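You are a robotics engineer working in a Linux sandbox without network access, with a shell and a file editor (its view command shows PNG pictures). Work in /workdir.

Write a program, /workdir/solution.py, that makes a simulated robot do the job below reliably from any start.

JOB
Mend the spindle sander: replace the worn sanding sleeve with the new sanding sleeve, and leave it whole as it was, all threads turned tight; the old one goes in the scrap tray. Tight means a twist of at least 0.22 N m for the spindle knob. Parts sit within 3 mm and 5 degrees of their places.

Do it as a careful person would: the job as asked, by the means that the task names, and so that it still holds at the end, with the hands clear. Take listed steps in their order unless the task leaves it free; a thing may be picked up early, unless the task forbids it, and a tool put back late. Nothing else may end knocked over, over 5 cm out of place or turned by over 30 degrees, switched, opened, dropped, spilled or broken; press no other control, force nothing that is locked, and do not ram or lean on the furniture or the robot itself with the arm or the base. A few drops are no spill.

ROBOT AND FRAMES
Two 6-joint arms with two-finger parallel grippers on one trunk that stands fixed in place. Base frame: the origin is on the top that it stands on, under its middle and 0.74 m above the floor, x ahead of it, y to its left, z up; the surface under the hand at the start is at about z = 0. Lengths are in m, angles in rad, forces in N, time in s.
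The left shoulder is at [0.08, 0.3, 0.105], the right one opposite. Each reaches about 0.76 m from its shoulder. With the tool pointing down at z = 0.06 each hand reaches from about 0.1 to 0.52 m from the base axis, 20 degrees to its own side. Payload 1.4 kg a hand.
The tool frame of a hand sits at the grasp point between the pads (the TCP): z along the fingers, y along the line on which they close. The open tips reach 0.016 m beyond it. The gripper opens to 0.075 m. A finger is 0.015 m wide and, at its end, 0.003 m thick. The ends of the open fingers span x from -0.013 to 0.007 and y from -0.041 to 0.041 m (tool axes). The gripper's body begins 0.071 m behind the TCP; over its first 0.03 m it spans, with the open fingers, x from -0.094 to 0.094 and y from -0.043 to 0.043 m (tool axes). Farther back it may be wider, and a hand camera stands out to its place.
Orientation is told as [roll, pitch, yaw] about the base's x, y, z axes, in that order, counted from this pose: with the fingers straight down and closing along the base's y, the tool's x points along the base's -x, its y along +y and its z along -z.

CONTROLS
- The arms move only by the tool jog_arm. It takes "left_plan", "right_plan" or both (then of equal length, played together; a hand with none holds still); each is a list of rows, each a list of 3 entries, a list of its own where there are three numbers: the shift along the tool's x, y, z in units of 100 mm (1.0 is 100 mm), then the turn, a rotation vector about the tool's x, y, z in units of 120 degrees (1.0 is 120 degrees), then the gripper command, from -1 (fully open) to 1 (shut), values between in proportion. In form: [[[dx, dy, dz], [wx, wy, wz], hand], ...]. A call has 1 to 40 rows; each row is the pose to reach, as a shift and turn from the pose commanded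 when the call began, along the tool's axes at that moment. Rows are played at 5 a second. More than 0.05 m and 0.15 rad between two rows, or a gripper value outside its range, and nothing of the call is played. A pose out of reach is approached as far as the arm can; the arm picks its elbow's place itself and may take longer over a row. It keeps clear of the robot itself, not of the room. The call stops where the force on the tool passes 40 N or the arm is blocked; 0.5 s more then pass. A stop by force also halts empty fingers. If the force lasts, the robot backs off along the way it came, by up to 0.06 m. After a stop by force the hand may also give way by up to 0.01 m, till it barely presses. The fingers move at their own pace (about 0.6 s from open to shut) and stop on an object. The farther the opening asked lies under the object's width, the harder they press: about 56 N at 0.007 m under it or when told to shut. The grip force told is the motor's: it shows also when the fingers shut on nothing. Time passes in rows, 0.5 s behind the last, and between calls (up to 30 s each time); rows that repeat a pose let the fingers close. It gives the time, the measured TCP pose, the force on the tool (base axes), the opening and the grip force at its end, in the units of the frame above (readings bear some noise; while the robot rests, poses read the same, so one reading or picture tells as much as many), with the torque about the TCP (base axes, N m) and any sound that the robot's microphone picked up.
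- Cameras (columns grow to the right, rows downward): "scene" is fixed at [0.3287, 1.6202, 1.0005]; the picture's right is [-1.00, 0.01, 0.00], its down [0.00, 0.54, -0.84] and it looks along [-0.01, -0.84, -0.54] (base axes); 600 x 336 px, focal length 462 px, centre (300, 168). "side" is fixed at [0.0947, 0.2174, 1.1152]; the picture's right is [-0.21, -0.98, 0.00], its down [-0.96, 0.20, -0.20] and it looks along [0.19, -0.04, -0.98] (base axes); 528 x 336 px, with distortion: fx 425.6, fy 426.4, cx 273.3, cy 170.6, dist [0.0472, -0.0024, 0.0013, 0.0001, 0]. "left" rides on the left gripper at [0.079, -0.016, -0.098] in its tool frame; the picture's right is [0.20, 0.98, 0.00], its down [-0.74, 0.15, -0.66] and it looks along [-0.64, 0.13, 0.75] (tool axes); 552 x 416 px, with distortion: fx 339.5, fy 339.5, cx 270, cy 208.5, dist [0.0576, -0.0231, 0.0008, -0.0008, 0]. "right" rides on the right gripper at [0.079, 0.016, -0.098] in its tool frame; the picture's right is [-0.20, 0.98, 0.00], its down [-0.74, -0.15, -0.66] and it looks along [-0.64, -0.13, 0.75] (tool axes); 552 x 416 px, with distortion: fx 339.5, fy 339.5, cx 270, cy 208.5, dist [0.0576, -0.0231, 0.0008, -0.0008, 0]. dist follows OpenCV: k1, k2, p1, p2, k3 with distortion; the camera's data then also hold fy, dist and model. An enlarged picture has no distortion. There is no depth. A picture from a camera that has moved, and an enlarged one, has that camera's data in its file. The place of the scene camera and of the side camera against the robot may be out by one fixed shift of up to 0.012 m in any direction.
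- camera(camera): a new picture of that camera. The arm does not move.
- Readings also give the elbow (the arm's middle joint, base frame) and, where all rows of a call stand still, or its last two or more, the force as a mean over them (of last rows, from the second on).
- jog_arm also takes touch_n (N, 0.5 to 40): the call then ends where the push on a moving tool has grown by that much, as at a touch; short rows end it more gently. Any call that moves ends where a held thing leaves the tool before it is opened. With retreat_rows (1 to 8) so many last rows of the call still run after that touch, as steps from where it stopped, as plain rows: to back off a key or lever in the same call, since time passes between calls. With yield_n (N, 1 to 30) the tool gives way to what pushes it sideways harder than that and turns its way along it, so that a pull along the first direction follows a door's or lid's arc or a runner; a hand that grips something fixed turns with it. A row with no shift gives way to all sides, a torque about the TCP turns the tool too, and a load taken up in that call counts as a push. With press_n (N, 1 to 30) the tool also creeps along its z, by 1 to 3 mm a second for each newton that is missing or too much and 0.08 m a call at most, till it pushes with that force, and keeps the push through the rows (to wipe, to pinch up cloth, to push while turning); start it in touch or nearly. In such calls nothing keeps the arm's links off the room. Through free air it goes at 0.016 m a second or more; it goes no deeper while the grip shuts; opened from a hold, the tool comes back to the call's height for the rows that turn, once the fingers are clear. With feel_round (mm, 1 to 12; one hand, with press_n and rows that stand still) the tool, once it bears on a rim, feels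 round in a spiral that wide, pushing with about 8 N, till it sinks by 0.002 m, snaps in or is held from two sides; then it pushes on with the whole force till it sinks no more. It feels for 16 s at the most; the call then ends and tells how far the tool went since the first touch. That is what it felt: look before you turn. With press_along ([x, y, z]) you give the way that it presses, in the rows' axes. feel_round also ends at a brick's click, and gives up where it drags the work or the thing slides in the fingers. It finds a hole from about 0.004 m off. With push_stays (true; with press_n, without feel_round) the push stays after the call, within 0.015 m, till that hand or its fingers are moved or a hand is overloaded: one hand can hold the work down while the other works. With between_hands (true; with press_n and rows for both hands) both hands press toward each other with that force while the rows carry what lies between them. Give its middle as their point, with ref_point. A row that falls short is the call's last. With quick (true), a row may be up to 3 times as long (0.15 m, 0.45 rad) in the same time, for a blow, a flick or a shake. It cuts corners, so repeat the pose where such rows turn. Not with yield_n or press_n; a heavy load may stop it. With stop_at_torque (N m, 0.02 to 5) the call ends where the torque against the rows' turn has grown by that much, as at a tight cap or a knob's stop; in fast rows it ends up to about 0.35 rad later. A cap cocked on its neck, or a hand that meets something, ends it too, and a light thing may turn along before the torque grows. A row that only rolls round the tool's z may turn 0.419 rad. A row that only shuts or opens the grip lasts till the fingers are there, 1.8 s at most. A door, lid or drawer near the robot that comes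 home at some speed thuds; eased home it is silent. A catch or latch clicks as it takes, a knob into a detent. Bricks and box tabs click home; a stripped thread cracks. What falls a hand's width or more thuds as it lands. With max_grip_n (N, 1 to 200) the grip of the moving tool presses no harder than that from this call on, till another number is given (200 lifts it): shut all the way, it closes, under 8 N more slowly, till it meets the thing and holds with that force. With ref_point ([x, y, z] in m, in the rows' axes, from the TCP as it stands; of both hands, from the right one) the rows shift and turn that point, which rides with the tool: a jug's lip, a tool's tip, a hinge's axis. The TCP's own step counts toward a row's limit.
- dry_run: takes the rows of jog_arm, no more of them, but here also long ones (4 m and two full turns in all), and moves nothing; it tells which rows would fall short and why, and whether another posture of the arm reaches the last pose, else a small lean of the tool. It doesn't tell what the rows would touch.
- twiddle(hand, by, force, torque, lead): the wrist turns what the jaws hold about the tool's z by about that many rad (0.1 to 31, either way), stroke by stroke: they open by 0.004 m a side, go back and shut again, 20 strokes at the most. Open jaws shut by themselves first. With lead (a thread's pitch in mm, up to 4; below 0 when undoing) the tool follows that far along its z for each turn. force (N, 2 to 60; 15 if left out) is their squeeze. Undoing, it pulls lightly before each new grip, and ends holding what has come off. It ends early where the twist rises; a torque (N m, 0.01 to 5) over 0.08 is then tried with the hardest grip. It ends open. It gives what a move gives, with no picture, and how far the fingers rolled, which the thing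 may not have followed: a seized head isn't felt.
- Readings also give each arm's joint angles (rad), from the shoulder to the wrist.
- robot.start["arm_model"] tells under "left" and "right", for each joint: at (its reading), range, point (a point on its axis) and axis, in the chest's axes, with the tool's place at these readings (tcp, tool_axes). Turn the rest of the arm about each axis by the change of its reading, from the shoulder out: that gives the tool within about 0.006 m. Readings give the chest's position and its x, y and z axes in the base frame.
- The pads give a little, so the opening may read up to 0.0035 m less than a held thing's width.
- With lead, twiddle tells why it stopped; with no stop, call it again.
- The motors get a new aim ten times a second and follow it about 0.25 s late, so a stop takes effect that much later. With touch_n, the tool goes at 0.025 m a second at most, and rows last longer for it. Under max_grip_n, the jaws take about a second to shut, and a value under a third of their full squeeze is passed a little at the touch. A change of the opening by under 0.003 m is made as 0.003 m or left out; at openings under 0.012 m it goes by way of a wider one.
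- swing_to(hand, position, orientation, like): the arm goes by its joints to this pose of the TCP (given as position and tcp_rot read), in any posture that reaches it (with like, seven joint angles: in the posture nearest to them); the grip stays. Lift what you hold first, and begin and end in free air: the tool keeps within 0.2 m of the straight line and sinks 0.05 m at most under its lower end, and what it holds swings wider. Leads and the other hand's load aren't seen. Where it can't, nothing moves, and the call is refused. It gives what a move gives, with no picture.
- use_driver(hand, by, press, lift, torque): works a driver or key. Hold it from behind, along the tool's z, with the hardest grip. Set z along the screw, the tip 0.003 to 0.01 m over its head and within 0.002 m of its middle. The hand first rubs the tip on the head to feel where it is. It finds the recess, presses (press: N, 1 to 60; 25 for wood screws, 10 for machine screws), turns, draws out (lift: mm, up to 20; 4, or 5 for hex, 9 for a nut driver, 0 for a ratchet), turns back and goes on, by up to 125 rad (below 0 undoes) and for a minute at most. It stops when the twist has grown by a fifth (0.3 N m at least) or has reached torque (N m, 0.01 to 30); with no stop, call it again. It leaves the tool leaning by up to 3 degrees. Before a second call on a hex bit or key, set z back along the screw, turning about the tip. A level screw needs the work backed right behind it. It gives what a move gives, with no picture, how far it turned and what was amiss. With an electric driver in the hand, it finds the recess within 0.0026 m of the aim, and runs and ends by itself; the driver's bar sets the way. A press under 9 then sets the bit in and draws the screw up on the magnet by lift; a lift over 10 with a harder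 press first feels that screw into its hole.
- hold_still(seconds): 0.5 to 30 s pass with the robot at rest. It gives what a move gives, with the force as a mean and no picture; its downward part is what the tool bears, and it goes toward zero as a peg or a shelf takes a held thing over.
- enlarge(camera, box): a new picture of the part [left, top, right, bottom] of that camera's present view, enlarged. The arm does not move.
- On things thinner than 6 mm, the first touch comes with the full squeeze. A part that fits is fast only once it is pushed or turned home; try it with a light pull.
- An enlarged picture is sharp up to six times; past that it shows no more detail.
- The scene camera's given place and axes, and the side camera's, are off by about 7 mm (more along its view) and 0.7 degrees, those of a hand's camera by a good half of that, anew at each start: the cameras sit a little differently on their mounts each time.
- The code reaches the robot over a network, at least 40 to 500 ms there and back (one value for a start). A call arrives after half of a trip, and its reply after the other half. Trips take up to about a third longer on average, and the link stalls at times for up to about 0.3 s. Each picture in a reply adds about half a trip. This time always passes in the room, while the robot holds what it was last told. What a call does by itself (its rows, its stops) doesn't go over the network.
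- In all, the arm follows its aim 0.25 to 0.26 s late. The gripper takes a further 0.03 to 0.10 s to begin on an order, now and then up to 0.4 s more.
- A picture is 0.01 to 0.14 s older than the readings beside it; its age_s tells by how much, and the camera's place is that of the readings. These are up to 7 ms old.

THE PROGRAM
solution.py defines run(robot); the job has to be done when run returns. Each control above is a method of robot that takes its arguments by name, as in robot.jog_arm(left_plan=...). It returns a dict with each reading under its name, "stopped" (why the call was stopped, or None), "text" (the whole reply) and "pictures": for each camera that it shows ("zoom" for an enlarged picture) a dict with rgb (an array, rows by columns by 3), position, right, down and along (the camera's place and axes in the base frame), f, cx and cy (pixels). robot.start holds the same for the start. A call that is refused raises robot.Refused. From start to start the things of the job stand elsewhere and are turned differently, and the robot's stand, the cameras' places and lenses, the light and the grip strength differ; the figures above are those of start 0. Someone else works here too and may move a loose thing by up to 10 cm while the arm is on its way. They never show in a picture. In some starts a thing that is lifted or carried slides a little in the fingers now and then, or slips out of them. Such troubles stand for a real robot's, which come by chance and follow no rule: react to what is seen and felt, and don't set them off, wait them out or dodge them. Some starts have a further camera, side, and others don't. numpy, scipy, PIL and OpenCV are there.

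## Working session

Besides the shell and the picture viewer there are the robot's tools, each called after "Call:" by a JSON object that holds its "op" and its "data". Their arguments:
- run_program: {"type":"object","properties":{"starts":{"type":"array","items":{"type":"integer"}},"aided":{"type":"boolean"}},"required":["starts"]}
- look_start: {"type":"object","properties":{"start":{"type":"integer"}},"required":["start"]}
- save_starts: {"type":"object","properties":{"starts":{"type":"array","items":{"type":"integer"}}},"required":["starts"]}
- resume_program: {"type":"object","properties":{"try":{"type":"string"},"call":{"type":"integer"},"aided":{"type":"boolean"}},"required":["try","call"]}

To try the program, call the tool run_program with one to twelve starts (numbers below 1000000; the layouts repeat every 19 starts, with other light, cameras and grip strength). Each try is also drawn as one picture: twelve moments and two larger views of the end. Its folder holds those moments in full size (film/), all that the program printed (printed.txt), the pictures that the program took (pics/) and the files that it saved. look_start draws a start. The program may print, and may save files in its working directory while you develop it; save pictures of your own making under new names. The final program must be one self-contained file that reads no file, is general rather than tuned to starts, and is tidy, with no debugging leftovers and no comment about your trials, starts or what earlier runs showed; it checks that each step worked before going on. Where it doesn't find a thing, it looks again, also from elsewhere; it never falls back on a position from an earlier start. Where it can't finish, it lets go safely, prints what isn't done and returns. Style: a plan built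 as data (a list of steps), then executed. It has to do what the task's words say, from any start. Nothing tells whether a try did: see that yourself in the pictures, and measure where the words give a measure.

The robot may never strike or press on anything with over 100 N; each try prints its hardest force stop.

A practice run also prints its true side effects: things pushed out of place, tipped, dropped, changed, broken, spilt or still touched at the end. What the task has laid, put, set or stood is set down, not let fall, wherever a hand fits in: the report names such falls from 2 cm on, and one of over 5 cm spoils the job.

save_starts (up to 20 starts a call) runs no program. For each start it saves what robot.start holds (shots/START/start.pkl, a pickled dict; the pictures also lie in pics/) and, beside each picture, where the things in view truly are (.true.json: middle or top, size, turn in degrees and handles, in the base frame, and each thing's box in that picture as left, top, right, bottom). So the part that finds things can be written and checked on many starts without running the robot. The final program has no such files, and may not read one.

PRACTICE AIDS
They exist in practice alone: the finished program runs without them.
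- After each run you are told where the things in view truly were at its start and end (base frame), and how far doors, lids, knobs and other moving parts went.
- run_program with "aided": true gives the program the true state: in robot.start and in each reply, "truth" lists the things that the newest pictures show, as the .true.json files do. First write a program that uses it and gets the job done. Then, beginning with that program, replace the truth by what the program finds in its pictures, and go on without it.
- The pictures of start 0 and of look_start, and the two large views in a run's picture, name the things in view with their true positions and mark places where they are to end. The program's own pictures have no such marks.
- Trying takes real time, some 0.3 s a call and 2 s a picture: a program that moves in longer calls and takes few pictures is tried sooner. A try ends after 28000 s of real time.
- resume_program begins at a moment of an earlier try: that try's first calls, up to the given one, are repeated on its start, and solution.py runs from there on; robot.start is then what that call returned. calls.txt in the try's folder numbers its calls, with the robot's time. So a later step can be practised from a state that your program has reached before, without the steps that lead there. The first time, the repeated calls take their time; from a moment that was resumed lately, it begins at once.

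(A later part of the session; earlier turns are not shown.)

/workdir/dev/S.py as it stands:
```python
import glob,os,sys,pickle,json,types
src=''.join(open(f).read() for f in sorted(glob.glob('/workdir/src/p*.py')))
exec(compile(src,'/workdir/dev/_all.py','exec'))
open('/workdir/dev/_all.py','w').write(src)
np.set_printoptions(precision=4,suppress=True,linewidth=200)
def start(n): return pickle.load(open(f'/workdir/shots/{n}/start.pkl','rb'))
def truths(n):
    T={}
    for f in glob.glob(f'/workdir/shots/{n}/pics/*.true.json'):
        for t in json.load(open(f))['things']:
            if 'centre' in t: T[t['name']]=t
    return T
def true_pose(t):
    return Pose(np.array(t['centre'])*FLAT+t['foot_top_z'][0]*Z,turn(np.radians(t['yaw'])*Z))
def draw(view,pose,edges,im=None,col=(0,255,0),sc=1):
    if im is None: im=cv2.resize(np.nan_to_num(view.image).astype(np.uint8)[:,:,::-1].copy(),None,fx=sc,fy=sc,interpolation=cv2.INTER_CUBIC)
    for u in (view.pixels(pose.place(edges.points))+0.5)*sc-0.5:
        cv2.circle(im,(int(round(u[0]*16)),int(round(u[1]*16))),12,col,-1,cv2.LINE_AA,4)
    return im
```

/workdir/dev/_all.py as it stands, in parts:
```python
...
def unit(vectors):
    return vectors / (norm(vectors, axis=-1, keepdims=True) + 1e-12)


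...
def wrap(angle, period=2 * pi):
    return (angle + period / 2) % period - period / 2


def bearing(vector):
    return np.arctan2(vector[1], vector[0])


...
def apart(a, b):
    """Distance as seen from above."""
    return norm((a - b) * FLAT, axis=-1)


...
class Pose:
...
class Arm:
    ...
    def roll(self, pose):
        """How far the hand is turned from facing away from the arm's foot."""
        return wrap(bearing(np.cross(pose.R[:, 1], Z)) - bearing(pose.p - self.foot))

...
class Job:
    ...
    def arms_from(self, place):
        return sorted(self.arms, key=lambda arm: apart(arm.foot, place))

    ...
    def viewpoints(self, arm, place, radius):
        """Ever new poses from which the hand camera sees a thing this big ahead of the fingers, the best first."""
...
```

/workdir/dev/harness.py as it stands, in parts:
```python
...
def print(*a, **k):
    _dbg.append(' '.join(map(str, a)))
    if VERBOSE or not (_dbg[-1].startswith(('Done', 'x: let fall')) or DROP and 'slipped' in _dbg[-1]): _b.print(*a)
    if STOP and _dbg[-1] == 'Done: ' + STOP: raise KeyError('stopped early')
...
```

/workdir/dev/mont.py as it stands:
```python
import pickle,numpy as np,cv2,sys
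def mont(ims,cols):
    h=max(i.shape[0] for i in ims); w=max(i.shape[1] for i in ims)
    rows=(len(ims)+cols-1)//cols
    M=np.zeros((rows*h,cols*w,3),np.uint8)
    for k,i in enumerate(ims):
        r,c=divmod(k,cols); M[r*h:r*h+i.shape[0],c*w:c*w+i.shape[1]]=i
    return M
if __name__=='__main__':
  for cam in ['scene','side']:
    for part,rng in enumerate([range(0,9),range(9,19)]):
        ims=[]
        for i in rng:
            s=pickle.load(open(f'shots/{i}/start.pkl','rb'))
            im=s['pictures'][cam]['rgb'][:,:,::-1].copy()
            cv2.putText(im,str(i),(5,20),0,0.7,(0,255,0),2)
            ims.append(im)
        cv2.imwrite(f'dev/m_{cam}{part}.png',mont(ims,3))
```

```bash
cd /workdir; sed -n 270,505p src/p5*; cat src/p6*
```

```text
        back = drawn_back(start @ grip)
        self.go(arm, back)
        arm.open(part.width + GAP)
        arm.move(back)
        start = self.confirm(arm, part, start, 0.02)
        arm.move((start @ grip).at_height(arm.pose.p[2]))
        arm.move((start @ grip).at_height(min(part.span(start)[1] + 0.026, arm.pose.p[2])))
        if arm.lower(start @ grip) > 0.006:
            raise Trouble(f"the fingers did not get down to the {part.name}")
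        if self.on_spindle(start.p) or self.sight_gap((arm.pose @ arm.mount).p, part.middle(start)) > 0.03:
            start = self.confirm(arm, part, start, 0.006)
        arm.move(arm.aimed + arm.miss(start @ grip) * FLAT)
        arm.close_on(part)
        self.lift(arm)

    def lift(self, arm):
        arm.move(arm.aimed + 0.014 * Z, 0.004)
        if (arm.aimed.p - arm.pose.p)[2] > 0.008:
            name = arm.load.name
            self.release(arm)
            raise Trouble(f"the {name} is stuck")
        arm.rise()

    def measure_hold(self, arm):
        """Looks at how the part lies in the fingers."""
        part, view = arm.load, self.look(arm).seen_from(arm.mount)
        fit = part.fit(view, arm.first_hold, [0.004, 0.001, 0.014, 0.02, 0.3, 0.02])
        if fit.share < part.enough:
            swung = part.fit(view, arm.first_hold, [0.012, 0.001, 0.014, 0.02, 0.8, 0.02])
            fit = swung if swung.share > fit.share + 0.2 else fit
        if fit.share < 0.85 * part.enough:
            raise Trouble(f"the {part.name} lies askew in the fingers")
        arm.hold = fit.pose

    def set_down(self, arm, end):
        part, tool = arm.load, end @ arm.hold.inverse()
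        arm.move(tool.at_height(arm.pose.p[2]))
        arm.move(tool + 0.04 * Z)
        if arm.lower(tool + 0.006 * Z) > 0.014:
            raise Trouble(f"something is in the way of the {part.name}")
        arm.lower(tool + -0.012 * Z, 0.004)
        self.release(arm)
        part.pose = end

    def release(self, arm):
        part = arm.load
        part.pose = arm.pose @ arm.hold
        arm.ease()
        arm.open(part.width + GAP)
        arm.move(drawn_back(arm.aimed), 0.012)

    def insert(self, arm, end):
        """Lowers the held part onto the spindle, and tries again a little aside where it jams."""
        part = arm.load
        for aside in TRIES:
            above = end.at_height(part.mouth + 0.004) + aside
            arm.move(above @ arm.hold.inverse() + 0.045 * Z)
            self.measure_hold(arm)      # up here no mirror image of it merges with its outline
            tool = above @ arm.hold.inverse()
            arm.settle(tool, 0.0015)
            self.look(arm)
            arm.settle(tool)
            left = arm.lower(tool + -min(0.016, above.p[2] - part.seat) * Z, 0.003)
            if part is self.knob and left < 0.0045 and self.engage(arm):
                return
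            if part is not self.knob and left < 0.003 and arm.lower(end @ arm.hold.inverse() + -0.005 * Z) < 0.008:
                return
            arm.move(arm.aimed.at_height(tool.p[2] + 0.002))
        raise Trouble(f"the {part.name} does not go onto the spindle")

    def put(self, arm, end):
        part = arm.load
        self.go(arm, end @ arm.hold.inverse())
        if self.on_spindle(end.p):
            self.insert(arm, end)
            self.release(arm)
        else:
            self.measure_hold(arm)
            self.set_down(arm, end)
        self.confirm(arm, part, end, 0.01)
        part.upset = part.pose.R[2, 2] < 0.9

    def fetch(self, part, arms, places):
        """Gets the part into one of these hands, ready for one of the places; gives the arm and the pose there.

        Where no grip serves both ends, the part is first stood on the plate, or else laid there, and taken anew.
        """
        for _ in range(6):
            spots = [spot for spot in self.free_spots(part, self.arms_from(places[0].p)[0])
                     if apart(spot.p, part.middle(part.pose)) > 0.02]
            plan = direct = self.plan(part, arms, places)
            plan = plan or self.plan(part, self.arms, spots)
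            plan = plan or self.plan(part, self.arms, [spot @ rest for rest in part.lying() for spot in spots])
            if plan is None:
                break
            arm, start, grip, end = plan
            self.pick(arm, part, start, grip)
            if direct:
                return arm, end
            self.put(arm, end)
        raise Trouble(f"no arm can bring the {part.name} to its place")

    def lay_aside(self, part):
        arm, spots = self.worker, self.free_spots(part, self.worker)
        if arm.load:
            self.put(arm, self.destination(arm, spots))
        elif apart(part.middle(part.pose), self.spindle) < 0.075:
            self.put(*self.fetch(part, [arm], spots))

    def mount(self, part):
        if not self.on_spindle(part.pose.p) or part.pose.p[2] > part.seat + 0.002:
            self.put(*self.fetch(part, [self.worker], [Pose(self.spindle + part.seat * Z)]))

    def scrap(self, part, tray):
        fallen, part.fallen = part.fallen, False
        if self.in_tray(part) and not fallen:
            return
        arm, end = self.fetch(part, self.arms, self.tray_spots())
        self.go(arm, end @ arm.hold.inverse())
        if not self.sees(tray, self.look(arm), end.p, 0.12):
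            raise Trouble("the scrap tray is not where it was")
        self.put(arm, self.destination(arm, self.tray_spots()))
        if not (self.sees(tray, self.look(arm), tray.pose.p, 0.03) and self.in_tray(part)):
            raise Trouble(f"the {part.name} is not seen in the scrap tray")

    # The thread

    def grip_knob(self, roll):
        """Closes on the knob on the spindle, between the lobes that bring the wrist nearest that roll."""
        arm, knob = self.worker, self.knob
        grip = knob.grip(*knob.holds[0])
        arm.open(0.06)
        if not self.on_spindle(arm.pose.p):
            self.go(arm, arm.facing(self.spindle, roll))
        arm.spin(roll - arm.roll(arm.aimed), self.spindle)
        fit = self.fit_on_spindle(knob, self.look(arm))
        if fit.share < knob.enough:
            raise Trouble("the knob is not seen on the spindle")
        poses = knob.alike(Pose(self.spindle, fit.pose.upright().R).at_height(fit.pose.p[2]))
        knob.pose = min((pose for pose in poses if abs(arm.roll(pose @ grip)) < 2),
                        key=lambda pose: abs(arm.roll(pose @ grip) - roll))
        tool = knob.pose @ grip
        if arm.pose.p[2] > tool.p[2] + 0.004:
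            arm.move(tool.at_height(arm.aimed.p[2]))
            if arm.lower(tool) > 0.003:
                raise Trouble("the fingers did not get down to the knob")
        arm.settle(tool, 0.002)
        arm.close_on(knob)
        return arm

    def stroke(self, arm, roll, **options):
        angle = roll - arm.roll(arm.aimed)
        return arm.spin(angle, self.spindle, PITCH * angle / (2 * pi), **options)

    def comes_off(self, arm):
        """Pulls lightly on the knob."""
        height, aimed = arm.pose.p[2], arm.aimed
        arm.move(aimed.at_height(height + 0.01), 0.004)
        if arm.pose.p[2] > height + 0.0025:
            return True
        arm.move(aimed.at_height(height))
        return False

    def unscrew(self, knob):
        if not self.on_spindle(knob.pose.p):
            return
        for _ in range(24):
            arm = self.grip_knob(-pi / 2)
            self.stroke(arm, pi / 2)
            if self.comes_off(arm):
                self.lift(arm)
                return
        raise Trouble("the knob does not come off")

    def engage(self, arm):
        """Gives the knob its first half turn; tells whether the thread took."""
        arm.ease(0.0025)
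        self.stroke(arm, -pi / 2)
        if not self.comes_off(arm):
            return True
        self.stroke(arm, pi / 2)
        return False

    def run_down(self, knob):
        self.mount(knob)
        for _ in range(24):
            arm = self.grip_knob(pi / 2)
            arm.ease()
            if self.stroke(arm, -pi / 2, stop_at_torque=SNUG):
                return
        raise Trouble("the knob does not come down")

    def tighten(self, knob):
        """Turns the knob on bit by bit till it bears the full torque at rest."""
        self.run_down(knob)
        arm, twist = self.grip_knob(pi / 2), 0
        arm.ease()
        while twist < TIGHT and arm.roll(arm.aimed) > -pi / 2:
            arm.spin(-0.08, self.spindle)
            twist = arm.twist()
        self.release(arm)
        if twist < TIGHT:
            raise Trouble("the knob does not get tight")
        if self.confirm(arm, knob, knob.pose, 0.01).p[2] > knob.tight + 0.0025:
            self.unscrew(knob)
            raise Trouble("the knob jams before it is down")
        print(f"The knob bears {twist:.2f} N m.")

    # After trouble

    def clear_hand(self, arm):
        """Lets go of what sits on the spindle, and sets any other load down."""
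        part = arm.load
        if part:
            foot = (arm.pose @ arm.hold).p
            if self.on_spindle(foot) and foot[2] < part.mouth - 0.002:
                self.release(arm)
            else:
                origin = [] if self.on_spindle(part.pose.p) else [part.pose]
                end = self.destination(arm, self.free_spots(part, arm) + origin)
                self.go(arm, end @ arm.hold.inverse())
                self.set_down(arm, end)
        elif arm.grip > 0:
            arm.open(arm.opening + GAP)
        arm.rise()
        arm.open()

    def recover(self, things):
        """Empties the hands and looks for these things afresh."""
        for arm in self.arms:
            self.clear_hand(arm)
        for thing in things:
            thing.upset = True
            self.locate(thing)


# ------------------------------------------------------------------------------ the plan

ATTEMPTS = (0, 0, -0.8, 0.8, 0, -0.4, 0.4, 0)      # the roll of the wrist in each attempt at a step


def steps(job):
    """Each step is its name, its action and the things that it acts on."""
    return [
        ("find the sander", job.locate, job.sander),
        ("calibrate the hands on its plate", job.calibrate),
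        ("find the scrap tray", job.locate, job.tray),
        ("find the new sleeve", job.locate, job.new),
        ("unscrew the knob", job.unscrew, job.knob),
        ("lay the knob aside", job.lay_aside, job.knob),
        ("lay the washer aside", job.lay_aside, job.washer),
        ("put the worn sleeve in the scrap tray", job.scrap, job.worn, job.tray),
        ("put the new sleeve on the drum", job.mount, job.new),
        ("put the washer back", job.mount, job.washer),
        ("put the knob back", job.mount, job.knob),
        ("tighten the knob", job.tighten, job.knob),
        ("take the hands away", job.park),
    ]


def succeeds(job, name, action, *things):
    for attempt, roll in enumerate(ATTEMPTS):
        job.roll = roll
        try:
            if attempt:
                job.recover(things)
            action(*things)
            return True
        except (Trouble, job.robot.Refused) as trouble:
            print(f"{name}: {trouble}")
    return False


def run(robot):
    job = Job(robot)
    plan = steps(job)
    while plan and succeeds(job, *plan[0]):
        print("Done:", plan.pop(0)[0])
    if plan:
        succeeds(job, "let go", job.recover, [])
        print("Not done:", "; ".join(step[0] for step in plan))
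```

```bash
cd /workdir; cat dev/harness.py; cat dev/ed.py; cat dev/t_lean.py; cat dev/t_plan.py
```

```text
# ---- dev harness
import pickle, time as _time, traceback, sys as _sys
np.set_printoptions(precision=4, suppress=True, linewidth=220)
import builtins as _b
_dbg = []
def dbg(*a):
    _dbg.append(' '.join(map(str, a)))
    if VERBOSE: _b.print(*a)
def print(*a, **k):
    _dbg.append(' '.join(map(str, a)))
    if VERBOSE or not (_dbg[-1].startswith(('Done', 'x: let fall')) or DROP and 'slipped' in _dbg[-1]): _b.print(*a)
    if STOP and _dbg[-1] == 'Done: ' + STOP: raise KeyError('stopped early')
class Logged:
    def __init__(s, robot, replay=None, upto=0, live=True):
        s.r = robot; s.live = live
        s.Refused = robot.Refused if robot else RuntimeError
        s.old = pickle.load(open(f'/workdir/runs/{replay}/log.pkl', 'rb')) if replay else None
        s.upto = upto
        s.start = s.old[0][2] if s.old else robot.start
        if NOSIDE: s.start = dict(s.start, pictures={k: v for k, v in s.start['pictures'].items() if k != 'side'})
        s.log = [('start', {}, s.start)]; s.truth = {}; s.keep(s.start); s.fits = []
    def keep(s, r):
        s.fresh = {t['name']: t for t in r.get('truth', []) if 'centre' in t}
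        s.truth.update(s.fresh)
    def __getattr__(s, n):
        def f(**k):
            i = len(s.log)
            if s.old and i <= s.upto:
                on, ok, r = s.old[i]
                assert on == n, (i, on, n)
            else:
                if not s.live: raise SystemExit
                r = getattr(s.r, n)(**k)
            s.log.append((n, k, r))
            if n == 'camera': s.keep(r)
            if r.get('stopped'): dbg('      STOP', i, r['stopped'])
            for l in r['text'].split('\n'):
                if 'sound' in l or 'heard' in l: print('      SOUND', i, l)
            return r
        return f
NAMES = {'new sleeve': 'new sanding sleeve', 'worn sleeve': 'worn sanding sleeve', 'washer': 'spindle washer', 'knob': 'spindle knob', 'scrap tray': 'scrap tray'}
def instrument(bot):
    def N(): return len(bot.log) - 1
    J = {}
    def after(cls, name, show):
        f = getattr(cls, name)
        def g(*a, **k):
            r = f(*a, **k)
            try: show(r, *a)
            except Exception as e: dbg('HOOK', name, repr(e))
            return r
        setattr(cls, name, g)
    def before(cls, name, show):
        f = getattr(cls, name)
        def g(*a, **k):
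            show(*a); return f(*a, **k)
        setattr(cls, name, g)
    def mm(v): return np.round(np.asarray(v) * 1e3, 1)
    def site():
        t = [t for t in bot.start.get('truth', []) if t['name'] in ('spindle knob', 'spindle washer', 'worn sanding sleeve')]
        if not t or J['job'].sander.pose is None: return None
        T = Pose(np.array(t[0]['centre']) * FLAT, turn(np.radians(t[0]['yaw'] + 90) * Z))
        return J['job'].sander.pose @ T.inverse()
    def err(thing, pose):
        t = bot.fresh.get(NAMES.get(thing.name)); W = site()
        if not t or not W or pose is None: return ''
        c = pose.place(getattr(thing, 'height', 0.04) / 2 * Z)
        return f"err {mm(c - W.place(np.array(t['centre'])))} yaw {t['yaw']} truetilt {t['tilt']} z {t['foot_top_z']}"
    def showfit(tag, thing, f, pose=None):
        pose = pose or f.pose
        if pose is not None: dbg(f'   [{N()}] {tag} {thing.name} share {f.share:.2f} n {f.count} at {mm(pose.p)} tilt {np.degrees(np.arccos(min(1, abs(pose.R[2, 2])))):.1f} {err(thing, pose)}')
        else: dbg(f'   [{N()}] {tag} {thing.name} nothing')
    after(Job, '__init__', lambda r, j, *a: (J.update(job=j), setattr(bot, 'job', j)))
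    def rec(r, thing, view, *a):
        bot.fits.append((N(), thing.name, view.pose.p, view.pose.R, r.pose.p, r.pose.R, r.share, r.count))
    after(Thing, 'tinted', rec)
    after(Part, 'fit', lambda r, th, view, *a: norm(view.pose.p) < 0.14 and rec(r, th, view))
    after(Job, 'search', lambda f, j, th, *a: showfit('search', th, f))
    after(Job, 'fit_on_spindle', lambda f, j, th, *a: showfit('spindle', th, f))
    def hold(r, j, arm):
        b = max([f for f in bot.fits if f[0] == N()], key=lambda f: f[6])
        showfit(f'hold {mm(arm.hold.p)}', arm.load, Fit(arm.pose @ arm.hold, b[7], b[6]))
    after(Job, 'measure_hold', hold)
    def learn(arm, pose):
        c = arm.pose.change_to(pose); dbg(f'   [{N()}] sight {arm.name} n {J.get("n")} {mm(c[:3])} {np.degrees(c[3:]).round(2)}')
    before(Arm, 'learn', learn)
    after(View, 'snap', lambda f, v, model, *a: J.update(n=f.count))
    after(Arm, 'lower', lambda r, a, *k: dbg(f'   [{N()}] lower left {r*1e3:.1f} lag {mm(a.pose.p - a.aimed.p)} miss {mm(a.miss(k[0]))}'))
    after(Arm, 'close_on', lambda r, a, p: dbg(f'   [{N()}] closed {a.name} on {p.name} {a.opening}'))
    after(Arm, 'settle', lambda r, a, p, *k: dbg(f'   [{N()}] settled {mm(a.miss(p))}'))
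    after(Job, 'stroke', lambda r, j, a, *k: dbg(f'   [{N()}] stroke roll {a.roll(a.pose):.2f} z {a.pose.p[2]:.4f} w {a.opening}'))
    after(Job, 'comes_off', lambda r, j, a: dbg(f'   [{N()}] comes off {r}'))
    after(Arm, 'twist', lambda r, a: dbg(f'   [{N()}] twist {r} roll {a.roll(a.pose):.2f} w {a.opening}'))
    def plan(r, j, part, *a):
        if r: arm, start, grip, end = r[:4]; dbg(f'   [{N()}] plan {part.name} {arm.name} grip {mm(grip.p)} tilt {np.degrees(np.arccos(-grip.R[2,2])):.0f} from {mm(start.p)} roll {arm.roll(start @ grip):.2f} to {mm(end.p)} roll {arm.roll(end @ grip):.2f}')
        else: dbg(f'   [{N()}] plan {part.name}: none')
    after(Job, 'plan', plan)
def inject(bot):
    seed = int(abs(bot.start['left_position'][0] * 1e4 + bot.start['right_position'][2] * 1e7)) + DROP.get('seed', 0)
    rng = np.random.default_rng(seed); other = DROP['others'][seed % len(DROP['others'])]
    todo = list(DROP['all']) + list(other); S = dict(left=None, carry=False); print('drops', todo)
    close_on, play = Arm.close_on, Arm.play
    def closed(arm, part):
        close_on(arm, part)
        key = part.name[:3] + ('<' if bot.job.on_spindle(part.pose.p) else '>')
        S.update(key=key, left=int(rng.integers(1, 11 if part.name[0] in 'wk' and part.name[1] != 'o' else 14)) if key in todo else None)
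    def played(arm, path, **o):
        if arm.load and S['carry'] and S['left'] is not None and bot.old is None or (arm.load and S['carry'] and S['left'] is not None and len(bot.log) > bot.upto):
            if len(path) < S['left']: S['left'] -= len(path)
            else:
                k = S['left']; S['left'] = None; todo.remove(S['key'])
                path = (list(path) + [path[-1]] * 6)[:k + 1]; path += [path[-1]] * 7
                rows = arm.rows(path); r = list(rows.values())[0]
                for row in r[k - 1:k + 3]: row[2] = 1 - 2 * min(arm.load.width + 0.016, OPEN) / OPEN
                bot.jog_arm(**rows); arm.aim = path[-1]; dbg('      DROP', S['key'], k); path = path[-1:] * 2
        return play(arm, path, **o)
    def carrying(f):
        def g(*a):
            was, S['carry'] = S['carry'], True
            try: return f(*a)
            finally: S['carry'] = was
        return g
    Arm.close_on, Arm.play, Arm.rise, Arm.travel = closed, played, carrying(Arm.rise), carrying(Arm.travel)
def probe(bot):
    job = bot.job; arm = job.grip_knob(pi / 2); arm.ease(); out = []
    def yaw():
        bot.camera(camera=arm.name); return bot.fresh.get('spindle knob', {}).get('yaw')
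    y0 = yaw()
    for i in range(12):
        arm.spin(-0.05, job.spindle); r = bot.hold_still(seconds=0.5)
        y = yaw(); out.append(f"{r[arm.name + '_torque'][2]:.2f}/{(y0 - y + 180) % 360 - 180:.0f}")
        if (y0 - y + 180) % 360 - 180 > 5: break
    print('probe', y0, ' '.join(out)); job.release(arm); job.park()
_steps = steps
def steps(job):
    plan = _steps(job)
    if not EXP: return plan
    bot = job.robot; rng = np.random.default_rng(int(abs(bot.start['left_position'][0] * 1e4 + bot.start['right_position'][2] * 1e7)) + EXP.get('seed', 0))
    part = getattr(job, EXP['part']); S = dict(dropped=False)
    def drop_and_mount(part):
        if not S['dropped']:
            arm, end = job.fetch(part, [job.worker], job.free_spots(part, job.worker))
            b = bearing(arm.foot - job.spindle) + rng.uniform(-1, 1) * EXP.get('span', 2.2); r = rng.uniform(*EXP['r'])
            at = (job.spindle + r * heading(b)) * FLAT + rng.uniform(0.09, 0.11) * Z
            arm.move(arm.aimed + (at - (arm.aimed @ arm.hold).p)); S.update(dropped=True, call=len(bot.log), t=bot.log[-1][2]['time'])
            part.pose, part.fallen = (arm.pose @ arm.hold).at_height(0), True; arm.open(part.width + 0.016)
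            S['head'] = f'EXP r {r*1e3:.0f} b {np.degrees(wrap(b)):.0f} call {S["call"]}'
            raise Trouble('let fall')
        if 'head' in S:
            t = bot.truth.get(NAMES[part.name]); c = (np.array(t['centre']) - [x for x in bot.start['truth'] if x['name'] in ('spindle knob', 'spindle washer', 'worn sanding sleeve')][0]['centre']) * 1e3
            print(S.pop('head'), f"-> ({c[0]:.0f},{c[1]:.0f}) z {t['centre'][2]*1e3:.0f} tilt {t['tilt']} found after {len(bot.log) - S['call']} calls")
        job.mount(part); S['dropped'] = False
    out = []
    for step in plan:
        out.append(step)
        if step[0] in EXP['after']: out += [('x', drop_and_mount, part)] * EXP['n']
        if step[0] == EXP['after'][-1]: break
    return out
_run = run
def run(robot):
    global ATTEMPTS
    if DROP: ATTEMPTS = ATTEMPTS[:DROP.get('attempts', 8)]
    if EXP: ATTEMPTS = ATTEMPTS[:EXP.get('attempts', 5)]
    bot = Logged(robot, REPLAY, UPTO, robot is not None); instrument(bot); DROP and inject(bot); t0 = _time.process_time()
    try:
        _run(bot)
        if PROBE and _dbg[-1].startswith('Done: take the hands'): probe(bot)
    except Exception: print(''.join(traceback.format_exc().splitlines(True)[-7:]))
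    finally:
        print('calls', len(bot.log), 'pictures', sum(e[0] == 'camera' for e in bot.log), 'cpu', round(_time.process_time() - t0))
        if robot is not None: open('debug.txt', 'w').write('\n'.join(_dbg) + '\n'); pickle.dump(bot.log, open('log.pkl', 'wb')); pickle.dump(bot.fits, open('fits.pkl', 'wb'))
    return bot
def ed(f,*pairs):
    p='/workdir/src/'+f if not f.startswith('/') else f
    import glob
    p=glob.glob(p+'*')[0]; s=open(p).read()
    for pr in pairs:
        if len(pr)==2:
            assert s.count(pr[0])==1,(s.count(pr[0]),pr[0]); s=s.replace(*pr)
        else:
            a=s.index(pr[0]); b=s.index(pr[1],a); s=s[:a]+pr[2]+s[b:]
    open(p,'w').write(s)
from D import *
import time
class Mock:
    Refused=RuntimeError; start=start(1)
    def dry_run(s,**k): return {'text':''}
j=Job(Mock()); j.park=lambda but=None:None
part=j.washer
if os.environ.get('HOLDS'): part.holds=part.holds+eval(os.environ['HOLDS'])
for at,yaw0 in eval(sys.argv[1]):
  j.sander.pose=Pose([*at,0],turn(yaw0*Z)); j.tray.pose=Pose([0.4,at[1]+0.3,0])
  for tilt in (1.55,1.4,1.2):
    out=[]; t0=time.time()
    for yaw in np.arange(0,2*pi,pi/6):
        for p in j.parts: p.pose=None
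        j.worn.pose=j.sander.pose.at_height(0.008); j.knob.pose=j.free_spots(j.knob,j.worker)[0]
        part.tilts,keep=[tilt],part.tilts; rest=part.lying()[0]; part.tilts=keep
        part.pose=Pose(j.spindle+0.014*Z,turn(yaw*Z))@(rest+(0.0245+0.0234*np.cos(tilt))*X)
        log=[]
        def pick(arm,part,start,grip):
            back=drawn_back(start@grip); e=(back@arm.mount).p; m=part.middle(start)
            log.append(f"{arm.name[0]}{np.degrees(np.arctan2(grip.R[0,2],-grip.R[2,2])):.0f}"+(f"[f{abs(unit(e-m)@start.R[:,2]):.1f} g{j.sight_gap(e,m)*1e3:.0f}]" if not log else ''))
        def put(arm,end): part.pose=Pose(part.middle(end)).at_height(0.014); log.append(f'({np.degrees(np.arccos(end.R[2,2])):.0f})')
        j.pick,j.put=pick,put
        try: j.fetch(part,[j.worker],[Pose(j.spindle+part.seat*Z)]); out.append(f'{np.degrees(yaw):.0f}:'+''.join(log[:2]))
        except Trouble: out.append(f'{np.degrees(yaw):.0f}:'+''.join(log)+'FAIL')
    print(at,tilt,' '.join(out),f'{time.time()-t0:.0f}s',flush=True)
from D import *
import time
class Mock:
    Refused=RuntimeError; start=start(1)
    def dry_run(s,**k): return {'text':''}
j=Job(Mock()); j.park=lambda but=None:None
j.sander.pose=Pose([0.27,-0.035,0],turn(0*Z)); j.tray.pose=Pose([0.4,0.26,0])
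key,mode=sys.argv[1:3]; part=getattr(j,key)
for at in eval(sys.argv[3]):
    out=[]; t0=time.time()
    for yaw in np.arange(0,pi*(2 if key=='knob' and mode=='side' else 1 if key!='knob' else 0.5),pi/8):
        for p in j.parts: p.pose=None
        p0=np.array([*at,0.]); p0[2]=j.level(p0[None])[0]
        rest=part.lying()[0] if mode=='side' else Pose(part.height*Z,DOWN)
        part.pose=Pose(p0,turn(yaw*Z))@rest
        log=[]
        def pick(arm,part,start,grip): log.append(f"{arm.name[0]}{np.degrees(np.arctan2(grip.R[0,2],-grip.R[2,2])):.0f}")
        def put(arm,end): part.pose=end
        j.pick,j.put=pick,put
        try: j.fetch(part,[j.worker],[Pose(j.spindle+part.seat*Z)]); out.append('>'.join(log))
        except Trouble: out.append('>'.join(log)+'FAIL')
    print(at,' '.join(out),f'{time.time()-t0:.0f}s',flush=True)
```

```bash
cd /workdir/dev; cat D.py; cat t_vp.py; cat t_edge3.py; cat pm.py
```

```text
from S import *
from mont import mont
NAMES={'new':'new sanding sleeve','worn':'worn sanding sleeve','washer':'spindle washer','knob':'spindle knob'}
class R0:
    Refused=RuntimeError; start=start(1)
JOB=Job(R0)
def samples(pat='*'):
    for f in sorted(glob.glob(f'/workdir/dev/data/{pat}.pkl')):
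        for d in pickle.load(open(f,'rb')): yield d
def view_of(d):
    v=View.__new__(View); v.image=d['image'].astype(np.float32); v.pose=Pose(*d['cam']); v.focal=d['focal']; v.centre=d['centre']; v.distortion=d['dist']; v.size=np.array(v.image.shape[1::-1])
    v.maps={}; v.light=np.log(np.nanmedian(v.image[::4,::4,1])+8)
    return v
def job_of(d):
    JOB.sander.pose=Pose(*d['sander']); JOB.tray.pose=d['tray'] and Pose(*d['tray']); return JOB
def middle_of(d,key):
    t=d['truth'].get(NAMES[key]); return None if not t else Pose(*d['W']).place(np.array(t['centre']))
def crop_at(v,p,half=0.05,size=225,gamma=0.7,edges=None):
    c=v.pixels(p); h=half*v.focal[0]/norm(p-v.pose.p); sc=size/2/h; M=np.array([[sc,0,size/2-sc*c[0]],[0,sc,size/2-sc*c[1]]])
    im=cv2.warpAffine((255*(np.nan_to_num(v.image)/255)**gamma).astype(np.uint8)[:,:,::-1].copy(),M,(size,size),flags=cv2.INTER_CUBIC)
    if edges is not None:
        for q in v.pixels(edges)@M[:,:2].T+M[:,2]: cv2.circle(im,(int(q[0]*16),int(q[1]*16)),14,(0,255,0),-1,cv2.LINE_AA,4)
    return im
def label(im,t): cv2.putText(im,t,(3,12),0,0.42,(0,255,255),1); return im
from D import *
a=JOB.arms[1]
print(a.limits.T)
for z in (0.125,0.145,0.16):
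  for roll in (0,1.2,-1.2):
    print('z',z,'roll',roll)
    for r in (0.1,0.12,0.14,0.17,0.2,0.25,0.3,0.35,0.4):
        ok=[]
        for t in (-0.6,-0.45,-0.3,-0.15,0,0.15,0.3,0.5,0.7):
            p=a.facing(a.foot+r*heading(0.7)+z*Z,roll,t)
            if a.meets(a.posture(p),p,0.01): ok.append(t)
        print('   ',r,ok)
from D import *
L=pickle.load(open('/workdir/runs/043_start3016/log.pkl','rb')); F=pickle.load(open('/workdir/runs/043_start3016/fits.pkl','rb'))
j=JOB; j.sander.pose=Pose([0.266,-0.0255,0]); w=j.washer; w.upset=True
for n in (755,761,789,792,842,845,876,907,1053,1077,1099):
    f=[f for f in F if f[0]==n][0]; v=View(list(L[n][2]['pictures'].values())[0]).seen_from(Pose(f[2],f[3]))
    s=j.search(w,v,j.spindle,0.07); print(n,round(s.share,2),s.pose.p.round(3),flush=True)
import sys,cv2,glob,os,numpy as np
from mont import mont
run,lo,hi=sys.argv[1],int(sys.argv[2]),int(sys.argv[3]); ims=[]
for f in sorted(glob.glob(f'/workdir/runs/{run}/pics/*.png')):
    n=int(os.path.basename(f).split('_')[0])
    if lo<=n<=hi:
        im=cv2.resize(cv2.imread(f),(414,312)); im=(255*(im/255)**0.75).astype(np.uint8); cv2.putText(im,os.path.basename(f),(3,14),0,0.5,(0,255,255),1); ims.append(im)
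cv2.imwrite('/workdir/dev/v.png',mont(ims,4))
```

```bash
cd /workdir; diff <(cat dev/final_041.py) <(cat src/p*.py); ls runs | tail -20; du -sh runs; df -h . | tail -1
```

```text
209a210
>         self.maps.clear()
448,449c449,451
<         return best_fit(self.refine(view, pose) for i, rests in enumerate(self.rests())
<                         for pose in islice(self.candidates(view, rests, places, step), 4 if i else 8))
---
>         fits = [self.refine(view, pose) for i, rests in enumerate(self.rests())
>                 for pose in islice(self.candidates(view, rests, places, step), 4 if i else 8)]
>         return best_fit(fit for fit in fits if np.isfinite(level(fit.pose.p[None])))
559c561
<              *product([0.002], (-0.4, -0.7, 0.7, -1.0, 1.0), [0.013])]
---
>              *product([0.002], (-0.4, -0.7, 0.7, -1.0), [0.013]), (0.002, pi / 2, 0.006, pi)]
574a577,585
>     def fit(self, view, pose, spread):
>         """A fit that rests on few edges counts less, as a sleeve's rim is nearly of its size."""
>         fit = super().fit(view, pose, spread)
>         return fit._replace(share=fit.share * min(fit.count / 45, 1))
> 
>     def tinted(self, view, fit):
>         """On its edge it mirrors what is round it, so that a good outline has to do."""
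>         return fit if abs(fit.pose.R[2, 2]) < 0.6 and fit.share > 0.77 else super().tinted(view, fit)
> 
909c920
<         return self.nearest_arm(self.spindle)
---
>         return self.arms_from(self.spindle)[0]
911,912c922,923
<     def nearest_arm(self, place):
<         return min(self.arms, key=lambda arm: apart(arm.foot, place))
---
>     def arms_from(self, place):
>         return sorted(self.arms, key=lambda arm: apart(arm.foot, place))
978a990,992
>         for other in self.parts:
>             if other is not thing and other.pose and not self.on_spindle(other.pose.p):
>                 view.blank(other.pose.place(other.body.points))
1017c1031
<         """Where to look, and how often: where it was, where the fixed cameras see it, and then all over."""
---
>         """Who is to look where, how often: where it was, where the fixed cameras see it, and then all over."""
1019c1033
<             yield thing.pose.p, 5
---
>             yield from zip(self.arms_from(thing.pose.p), [thing.pose.p] * 2, (5, 2))
1023,1024c1037,1039
<         fits = [self.search(thing, view, 0.3 * X, 0.7) for view in views]
<         yield from ((fit.pose.p, 2) for fit in sorted(fits, key=lambda fit: -fit.share) if fit.share > 0.2)
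---
>         for fit in sorted((self.search(thing, view, 0.3 * X, 0.7) for view in views), key=lambda fit: -fit.share):
>             if fit.share > 0.2:
>                 yield self.arms_from(fit.pose.p)[0], fit.pose.p, 2
1028c1043
<                 yield arm.foot + distance * heading(inward * angle), 1
---
>                 yield arm, arm.foot + distance * heading(inward * angle), 1
1030,1032c1045,1046
<     def sights(self, thing, place, half, looks):
<         """Whether the nearer hand sees the thing round a place in one of so many looks."""
<         arm = self.nearest_arm(place)
---
>     def sights(self, arm, thing, place, half, looks):
>         """Whether that hand sees the thing round a place in one of so many looks."""
1042,1043c1056,1057
<         for place, looks in self.hints(thing):
<             if self.sights(thing, place, 0.16, looks) and self.sights(thing, thing.pose.p, 0.05, 3):
---
>         for arm, place, looks in self.hints(thing):
>             if self.sights(arm, thing, place, 0.16, looks) and self.sights(arm, thing, thing.pose.p, 0.05, 3):
1058c1072
<         for arm in sorted(self.arms, key=lambda arm: apart(arm.foot, self.spindle)):
---
>         for arm in self.arms_from(self.spindle):
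1082c1096
<         """Of the part's poses at which the arm has room to grip it so and to lift it, the one nearest that roll."""
---
>         """Of the part's poses at which the arm can see it, grip it so and lift it, the one nearest that roll."""
1084c1098
<             tool = pose @ grip
---
>             tool, middle = pose @ grip, part.middle(pose)
1087a1102,1103
>             if not self.on_spindle(middle) and self.sight_gap((back @ arm.mount).p, middle) < 0.015:
>                 continue
1089,1090c1105,1106
<             sunk = max(self.level(part.middle(pose)[None])[0] - part.span(pose)[0], 0)
<             if np.any(hand[:, 2] + sunk + leeway < self.heights(hand, part.middle(pose)) - 0.005):
---
>             sunk = max(self.level(middle[None])[0] - part.span(pose)[0], 0)
>             if np.any(hand[:, 2] + sunk + leeway < self.heights(hand, middle) - 0.005):
1230c1246
<             spots = [spot for spot in self.free_spots(part, self.nearest_arm(places[0].p))
---
>             spots = [spot for spot in self.free_spots(part, self.arms_from(places[0].p)[0])
041_start2010
041_start2011
042_start3013
042_start3014
042_start3015
042_start3016
042_start3017
042_start3018
042_start3019
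042_start3020
042_start3021
042_start3022
042_start3023
042_start3024
043_start2002
043_start3016
044_start2001
044_start2003
044_start2006
044_start2007
8.0G	runs
/dev/vda        252G   12G   70G  15% /
```

```bash
cd /workdir; grep -n -E "EXP|STOP|plan|x:|hold|in the way|let go" runs/044_start2006/debug.txt | head -80; cat runs/044_start2006/printed.txt | head -40
```

```text
100:   [153] hold [ 0.7  0.1 22. ] knob share 0.77 n 27 at [238.8  63.3  84.7] tilt 0.3 err [-0.5 -0.2 -2. ] yaw 166.0 truetilt 0 z [0.085, 0.114]
104:   [169] plan washer left grip [0. 0. 6.] tilt 0 from [272.4 161.2  59. ] roll 0.06 to [306.5 260.8  14. ] roll -0.11
111:x: let fall
116:EXP r 47 b 97 call 187 -> (-9,46) z 16 tilt 0 found after 9 calls
117:   [197] plan washer left grip [ 0.  0. 13.] tilt 0 from [264.5 206.5  11.1] roll -0.99 to [272.4 161.2  59. ] roll 0.07
123:   [214] hold [ 1.2  0.  16. ] washer share 0.88 n 68 at [271.2 160.2 120.3] tilt 1.1 err [-0.1  0.  -0.6] yaw -86.0 truetilt 1 z [0.12, 0.125]
132:   [232] plan washer left grip [0. 0. 6.] tilt 0 from [272.3 161.5  59.2] roll -0.08 to [306.5 260.8  14. ] roll -0.10
139:x: let fall
144:EXP r 47 b 31 call 248 -> (40,24) z 16 tilt 0 found after 9 calls
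145:   [258] plan washer left grip [ 0.  0. 13.] tilt 0 from [314.8 184.5   9.6] roll 0.42 to [272.4 161.2  59. ] roll 0.07
151:   [275] hold [ 0.7 -0.  16.1] washer share 0.89 n 67 at [273.4 161.3 118.5] tilt 0.3 err [ 0.   0.2 -0.4] yaw -116.0 truetilt 0 z [0.119, 0.123]
160:   [292] plan washer left grip [0. 0. 6.] tilt 0 from [271.6 160.9  58.8] roll 0.07 to [306.5 260.8  14. ] roll -0.10
167:x: let fall
173:EXP r 45 b 69 call 308 -> (18,40) z 16 tilt 0 found after 9 calls
174:   [318] plan washer left grip [ 0.  0. 13.] tilt 0 from [290.4 200.6  13.9] roll 0.94 to [272.4 161.2  59. ] roll 0.07
180:   [335] hold [-0.3  0.  16.1] washer share 0.88 n 69 at [273.7 160.9 119.8] tilt 0.7 err [ 0.4 -0.3 -0.1] yaw -173.0 truetilt 1 z [0.12, 0.125]
189:   [354] plan washer left grip [0. 0. 6.] tilt 0 from [272.6 161.2  58.7] roll 0.07 to [306.5 260.8  14. ] roll -0.10
196:x: let fall
202:EXP r 43 b -126 call 370 -> (-16,-25) z 36 tilt 73 found after 9 calls
203:   [380] plan washer: none
204:   [385] plan washer right grip [ 5.1  0.  14. ] tilt 23 from [256.7 137.3  36.4] roll -0.35 to [304.2  60.8  14. ] roll -1.75
209:x: the washer is stuck
217:   [418] plan washer: none
218:   [423] plan washer right grip [ 5.1  0.  14. ] tilt 23 from [258.2 137.4  35.5] roll -0.34 to [304.2  60.8  14. ] roll -1.74
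223:   [442] hold [-1.1 -0.1 14. ] washer share 0.96 n 58 at [303.1  60.   85.5] tilt 1.3 err [-1.1  0.2 -2.4] yaw 93.0 truetilt 2 z [0.087, 0.094]
226:   [460] plan washer left grip [ 0.  0. 13.] tilt 0 from [305.3  59.9  14.8] roll -0.90 to [272.4 161.2  59. ] roll -0.71
230:   [478] hold [ 0.5  0.  15.9] washer share 0.87 n 64 at [271.5 161.2 120.1] tilt 0.6 err [ 0.1 -0.   0.2] yaw 101.0 truetilt 0 z [0.12, 0.124]
239:   [500] plan washer left grip [0. 0. 6.] tilt 0 from [272.9 161.8  59.1] roll 0.07 to [306.5 260.8  14. ] roll -0.10
246:x: let fall
261:EXP r 44 b -122 call 516 -> (-15,-16) z 33 tilt 90 found after 19 calls
262:   [536] plan washer: none
263:   [541] plan washer right grip [ 8.4  0.  11.9] tilt 40 from [258.2 146.1  34.7] roll -0.31 to [304.2  60.8  14. ] roll -1.74
268:   [559] hold [-1.   0.2 13.5] washer share 0.98 n 50 at [306.5  60.5  92.6] tilt 1.2 err [ 0.3 -0.2  0.7] yaw 6.0 truetilt 4 z [0.09, 0.098]
271:   [575] plan washer left grip [ 0.  0. 13.] tilt 0 from [304.1  59.3  14. ] roll -0.11 to [272.4 161.2  59. ] roll 0.07
275:   [593] hold [ 0.6  0.1 16.3] washer share 0.84 n 61 at [272.3 161.  119.5] tilt 0.4 err [-0.  -0.2 -0.4] yaw 41.0 truetilt 1 z [0.12, 0.124]
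284:   [611] plan washer left grip [0. 0. 6.] tilt 0 from [272.3 161.7  58.9] roll 0.07 to [306.5 260.8  14. ] roll -0.11
291:   [627] hold [0.7 0.1 6.5] washer share 0.83 n 58 at [305.4 260.   94.5] tilt 0.5 err [-0.1  0.2 -0.4] yaw 63.0 truetilt 0 z [0.094, 0.099]
296:   [641] plan worn sleeve left grip [ 0.  0. 34.] tilt 0 from [272.4 161.2   8. ] roll 0.06 to [422.5 443.8   4. ] roll -0.13
303:   [665] hold [-0.6  0.1 32.2] worn sleeve share 0.74 n 67 at [425.1 444.   84.6] tilt 0.4 err [ 0.4  0.7 -2.1] yaw -49.0 truetilt 1 z [0.086, 0.137]
307:   [683] plan new sleeve left grip [ 0.  0. 34.] tilt 0 from [177.3 -61.7  -0.7] roll -0.02 to [272.4 161.2   8. ] roll 0.07
311:   [703] hold [-0.6  0.1 32.1] new sleeve share 0.72 n 62 at [271.2 161.  105.3] tilt 0.4 err [-0.  -0.3 -0.4] yaw 139.0 truetilt 0 z [0.106, 0.157]
320:   [728] plan washer left grip [ 0.  0. 13.] tilt 0 from [306.3 260.1  13.4] roll 0.02 to [272.4 161.2  59. ] roll 0.07
325:   [747] hold [ 0.1  0.1 16.2] washer share 0.81 n 59 at [273.5 160.7 118.9] tilt 0.2 err [0.2 0.5 0. ] yaw 41.0 truetilt 0 z [0.119, 0.123]
334:   [766] plan washer left grip [0. 0. 6.] tilt 0 from [272.4 161.5  59.3] roll -0.07 to [306.5 260.8  14. ] roll -0.10
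341:x: let fall
346:EXP r 47 b 173 call 782 -> (-45,4) z 16 tilt 0 found after 10 calls
347:   [793] plan washer left grip [ 0.  0. 13.] tilt 0 from [228.2 164.5  11.5] roll 0.56 to [272.4 161.2  59. ] roll 0.07
353:   [810] hold [ 1.3  0.  16.5] washer share 0.79 n 56 at [271.2 161.9 118.2] tilt 0.9 err [-0.2 -0.3 -0.7] yaw 10.0 truetilt 1 z [0.118, 0.123]
362:   [832] plan washer left grip [0. 0. 6.] tilt 0 from [272.4 161.6  59.1] roll 0.07 to [306.5 260.8  14. ] roll -0.10
369:x: let fall
374:EXP r 37 b 166 call 848 -> (-103,30) z 2 tilt 180 found after 9 calls
375:   [859] plan washer left grip [ 0.  0. 13.] tilt 0 from [169.1 191.5   0.3] roll 0.53 to [272.4 161.2  59. ] roll 0.07
381:   [877] hold [ 1.2  0.  15.9] washer share 0.74 n 54 at [272.3 159.4 119. ] tilt 0.5 err [-0.   0.2  0.1] yaw 109.0 truetilt 180 z [0.119, 0.123]
390:   [897] plan washer left grip [0. 0. 6.] tilt 0 from [272.2 161.9  58.9] roll -0.08 to [306.5 260.8  14. ] roll -0.10
397:x: let fall
403:EXP r 41 b -171 call 913 -> (-24,-8) z 37 tilt 97 found after 9 calls
404:   [924] plan washer: none
405:   [926] plan washer left grip [ 8.4  0.  11.9] tilt 40 from [249.8 154.6  36.9] roll 0.84 to [306.5 260.8  14. ] roll -1.64
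410:   [943] hold [-0.3  0.  15. ] washer share 0.96 n 57 at [306.9 258.   87.2] tilt 3.1 err [-0.6  0.3 -0.7] yaw 0.0 truetilt 175 z [0.085, 0.094]
411:      STOP 945 stopped in row 2 (left hand): the force on the tool passed its limit at 40 N (the readings are from after the stop); the commanded pose is now the measured one
412:x: stopped in row 2 (left hand): the force on the tool passed its limit at 40 N (the readings are from after the stop); the commanded pose is now the measured one
414:x: something is in the way of the washer
416:x: something is in the way of the washer
418:x: something is in the way of the washer
420:let go: something is in the way of the washer
422:let go: something is in the way of the washer
424:let go: something is in the way of the washer
426:let go: something is in the way of the washer
428:let go: something is in the way of the washer
EXP r 47 b 97 call 187 -> (-9,46) z 16 tilt 0 found after 9 calls
EXP r 47 b 31 call 248 -> (40,24) z 16 tilt 0 found after 9 calls
EXP r 45 b 69 call 308 -> (18,40) z 16 tilt 0 found after 9 calls
EXP r 43 b -126 call 370 -> (-16,-25) z 36 tilt 73 found after 9 calls
x: the washer is stuck
EXP r 44 b -122 call 516 -> (-15,-16) z 33 tilt 90 found after 19 calls
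EXP r 47 b 173 call 782 -> (-45,4) z 16 tilt 0 found after 10 calls
EXP r 37 b 166 call 848 -> (-103,30) z 2 tilt 180 found after 9 calls
EXP r 41 b -171 call 913 -> (-24,-8) z 37 tilt 97 found after 9 calls
x: stopped in row 2 (left hand): the force on the tool passed its limit at 40 N (the readings are from after the stop); the commanded pose is now the measured one
x: something is in the way of the washer
x: something is in the way of the washer
x: something is in the way of the washer
let go: something is in the way of the washer
let go: something is in the way of the washer
let go: something is in the way of the washer
let go: something is in the way of the washer
let go: something is in the way of the washer
Not done: x; x; x
calls 988 pictures 136 cpu 220
```

```bash
cd /workdir/dev; export OPENBLAS_NUM_THREADS=1; cat > t_vp2.py <<'E'
from D import *
class Mock:
    Refused=RuntimeError; start=start(1)
    def dry_run(s,**k): return {'text':''}
j=Job(Mock()); j.sander.pose=Pose([0.27,-0.035,0])
for at in ((0.27,-0.035),(0.22,0.05),(0.35,-0.2),(0.4,0.1)):
  p=np.array([*at,0.014]); 
  for a in j.arms_from(p):
    out=[]
    for pose in islice(j.viewpoints(a,p,0.023),8):
        e=(pose@a.mount).p-p
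        out.append(f"az{np.degrees(wrap(bearing(e)-bearing(a.foot-p))):.0f} ze{np.degrees(np.arccos(unit(e)[2])):.0f} r{a.roll(pose):.1f} d{norm(e):.2f}")
    print(at,a.name,f'{apart(a.foot,p):.2f}',' | '.join(out))
E
python t_vp2.py
```

```text
(0.27, -0.035) right 0.34 az-8 ze33 r0.0 d0.24 | az-37 ze24 r-0.7 d0.25 | az56 ze52 r1.4 d0.29 | az-65 ze52 r-1.4 d0.29 | az45 ze23 r1.4 d0.25 | az17 ze26 r0.7 d0.25 | az-66 ze20 r-1.4 d0.24 | az27 ze53 r0.7 d0.30
(0.27, -0.035) left 0.40 az3 ze51 r0.0 d0.28 | az-19 ze50 r-0.7 d0.28 | az27 ze49 r0.7 d0.27 | az-40 ze39 r-1.4 d0.27 | az42 ze30 r1.4 d0.27 | az-29 ze57 r-0.7 d0.33 | az53 ze57 r1.4 d0.33 | az-48 ze57 r-1.4 d0.33
(0.22, 0.05) left 0.30 az91 ze21 r1.4 d0.25 | az50 ze21 r0.7 d0.25 | az5 ze37 r0.0 d0.26 | az-73 ze21 r-1.4 d0.25 | az-32 ze20 r-0.7 d0.25 | az61 ze52 r1.4 d0.29 | az-54 ze53 r-1.4 d0.29 | az51 ze49 r0.7 d0.27
(0.22, 0.05) right 0.38 az-5 ze47 r0.0 d0.26 | az-27 ze38 r-0.7 d0.26 | az17 ze46 r0.7 d0.26 | az30 ze54 r0.7 d0.30 | az31 ze31 r1.4 d0.26 | az47 ze55 r1.4 d0.31 | az-43 ze26 r-1.4 d0.25 | az7 ze54 r0.0 d0.31
(0.35, -0.2) right 0.31 az-7 ze37 r0.0 d0.25 | az24 ze20 r0.7 d0.24 | az-50 ze19 r-0.7 d0.24 | az61 ze19 r1.4 d0.24 | az-89 ze18 r-1.4 d0.24 | az-60 ze51 r-1.4 d0.28 | az50 ze51 r1.4 d0.29 | az45 ze39 r0.7 d0.26
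(0.35, -0.2) left 0.58 az14 ze65 r0.7 d0.42 | az32 ze67 r1.4 d0.45 | az-7 ze67 r0.0 d0.45 | az2 ze66 r0.0 d0.44 | az-10 ze65 r-0.7 d0.43 | az-21 ze62 r-1.4 d0.38 | az21 ze68 r0.7 d0.47 | az-18 ze68 r-0.7 d0.47
(0.4, 0.1) left 0.39 az3 ze51 r0.0 d0.28 | az-20 ze50 r-0.7 d0.28 | az26 ze42 r0.7 d0.28 | az-40 ze39 r-1.4 d0.27 | az43 ze29 r1.4 d0.27 | az-29 ze57 r-0.7 d0.32 | az53 ze57 r1.4 d0.33 | az-48 ze57 r-1.4 d0.33
(0.4, 0.1) right 0.53 az-16 ze60 r-0.7 d0.36 | az-3 ze62 r0.0 d0.38 | az-36 ze63 r-1.4 d0.39 | az8 ze62 r0.0 d0.39 | az10 ze61 r0.7 d0.37 | az19 ze64 r0.7 d0.41 | az-25 ze64 r-0.7 d0.41 | az19 ze53 r1.4 d0.34
```

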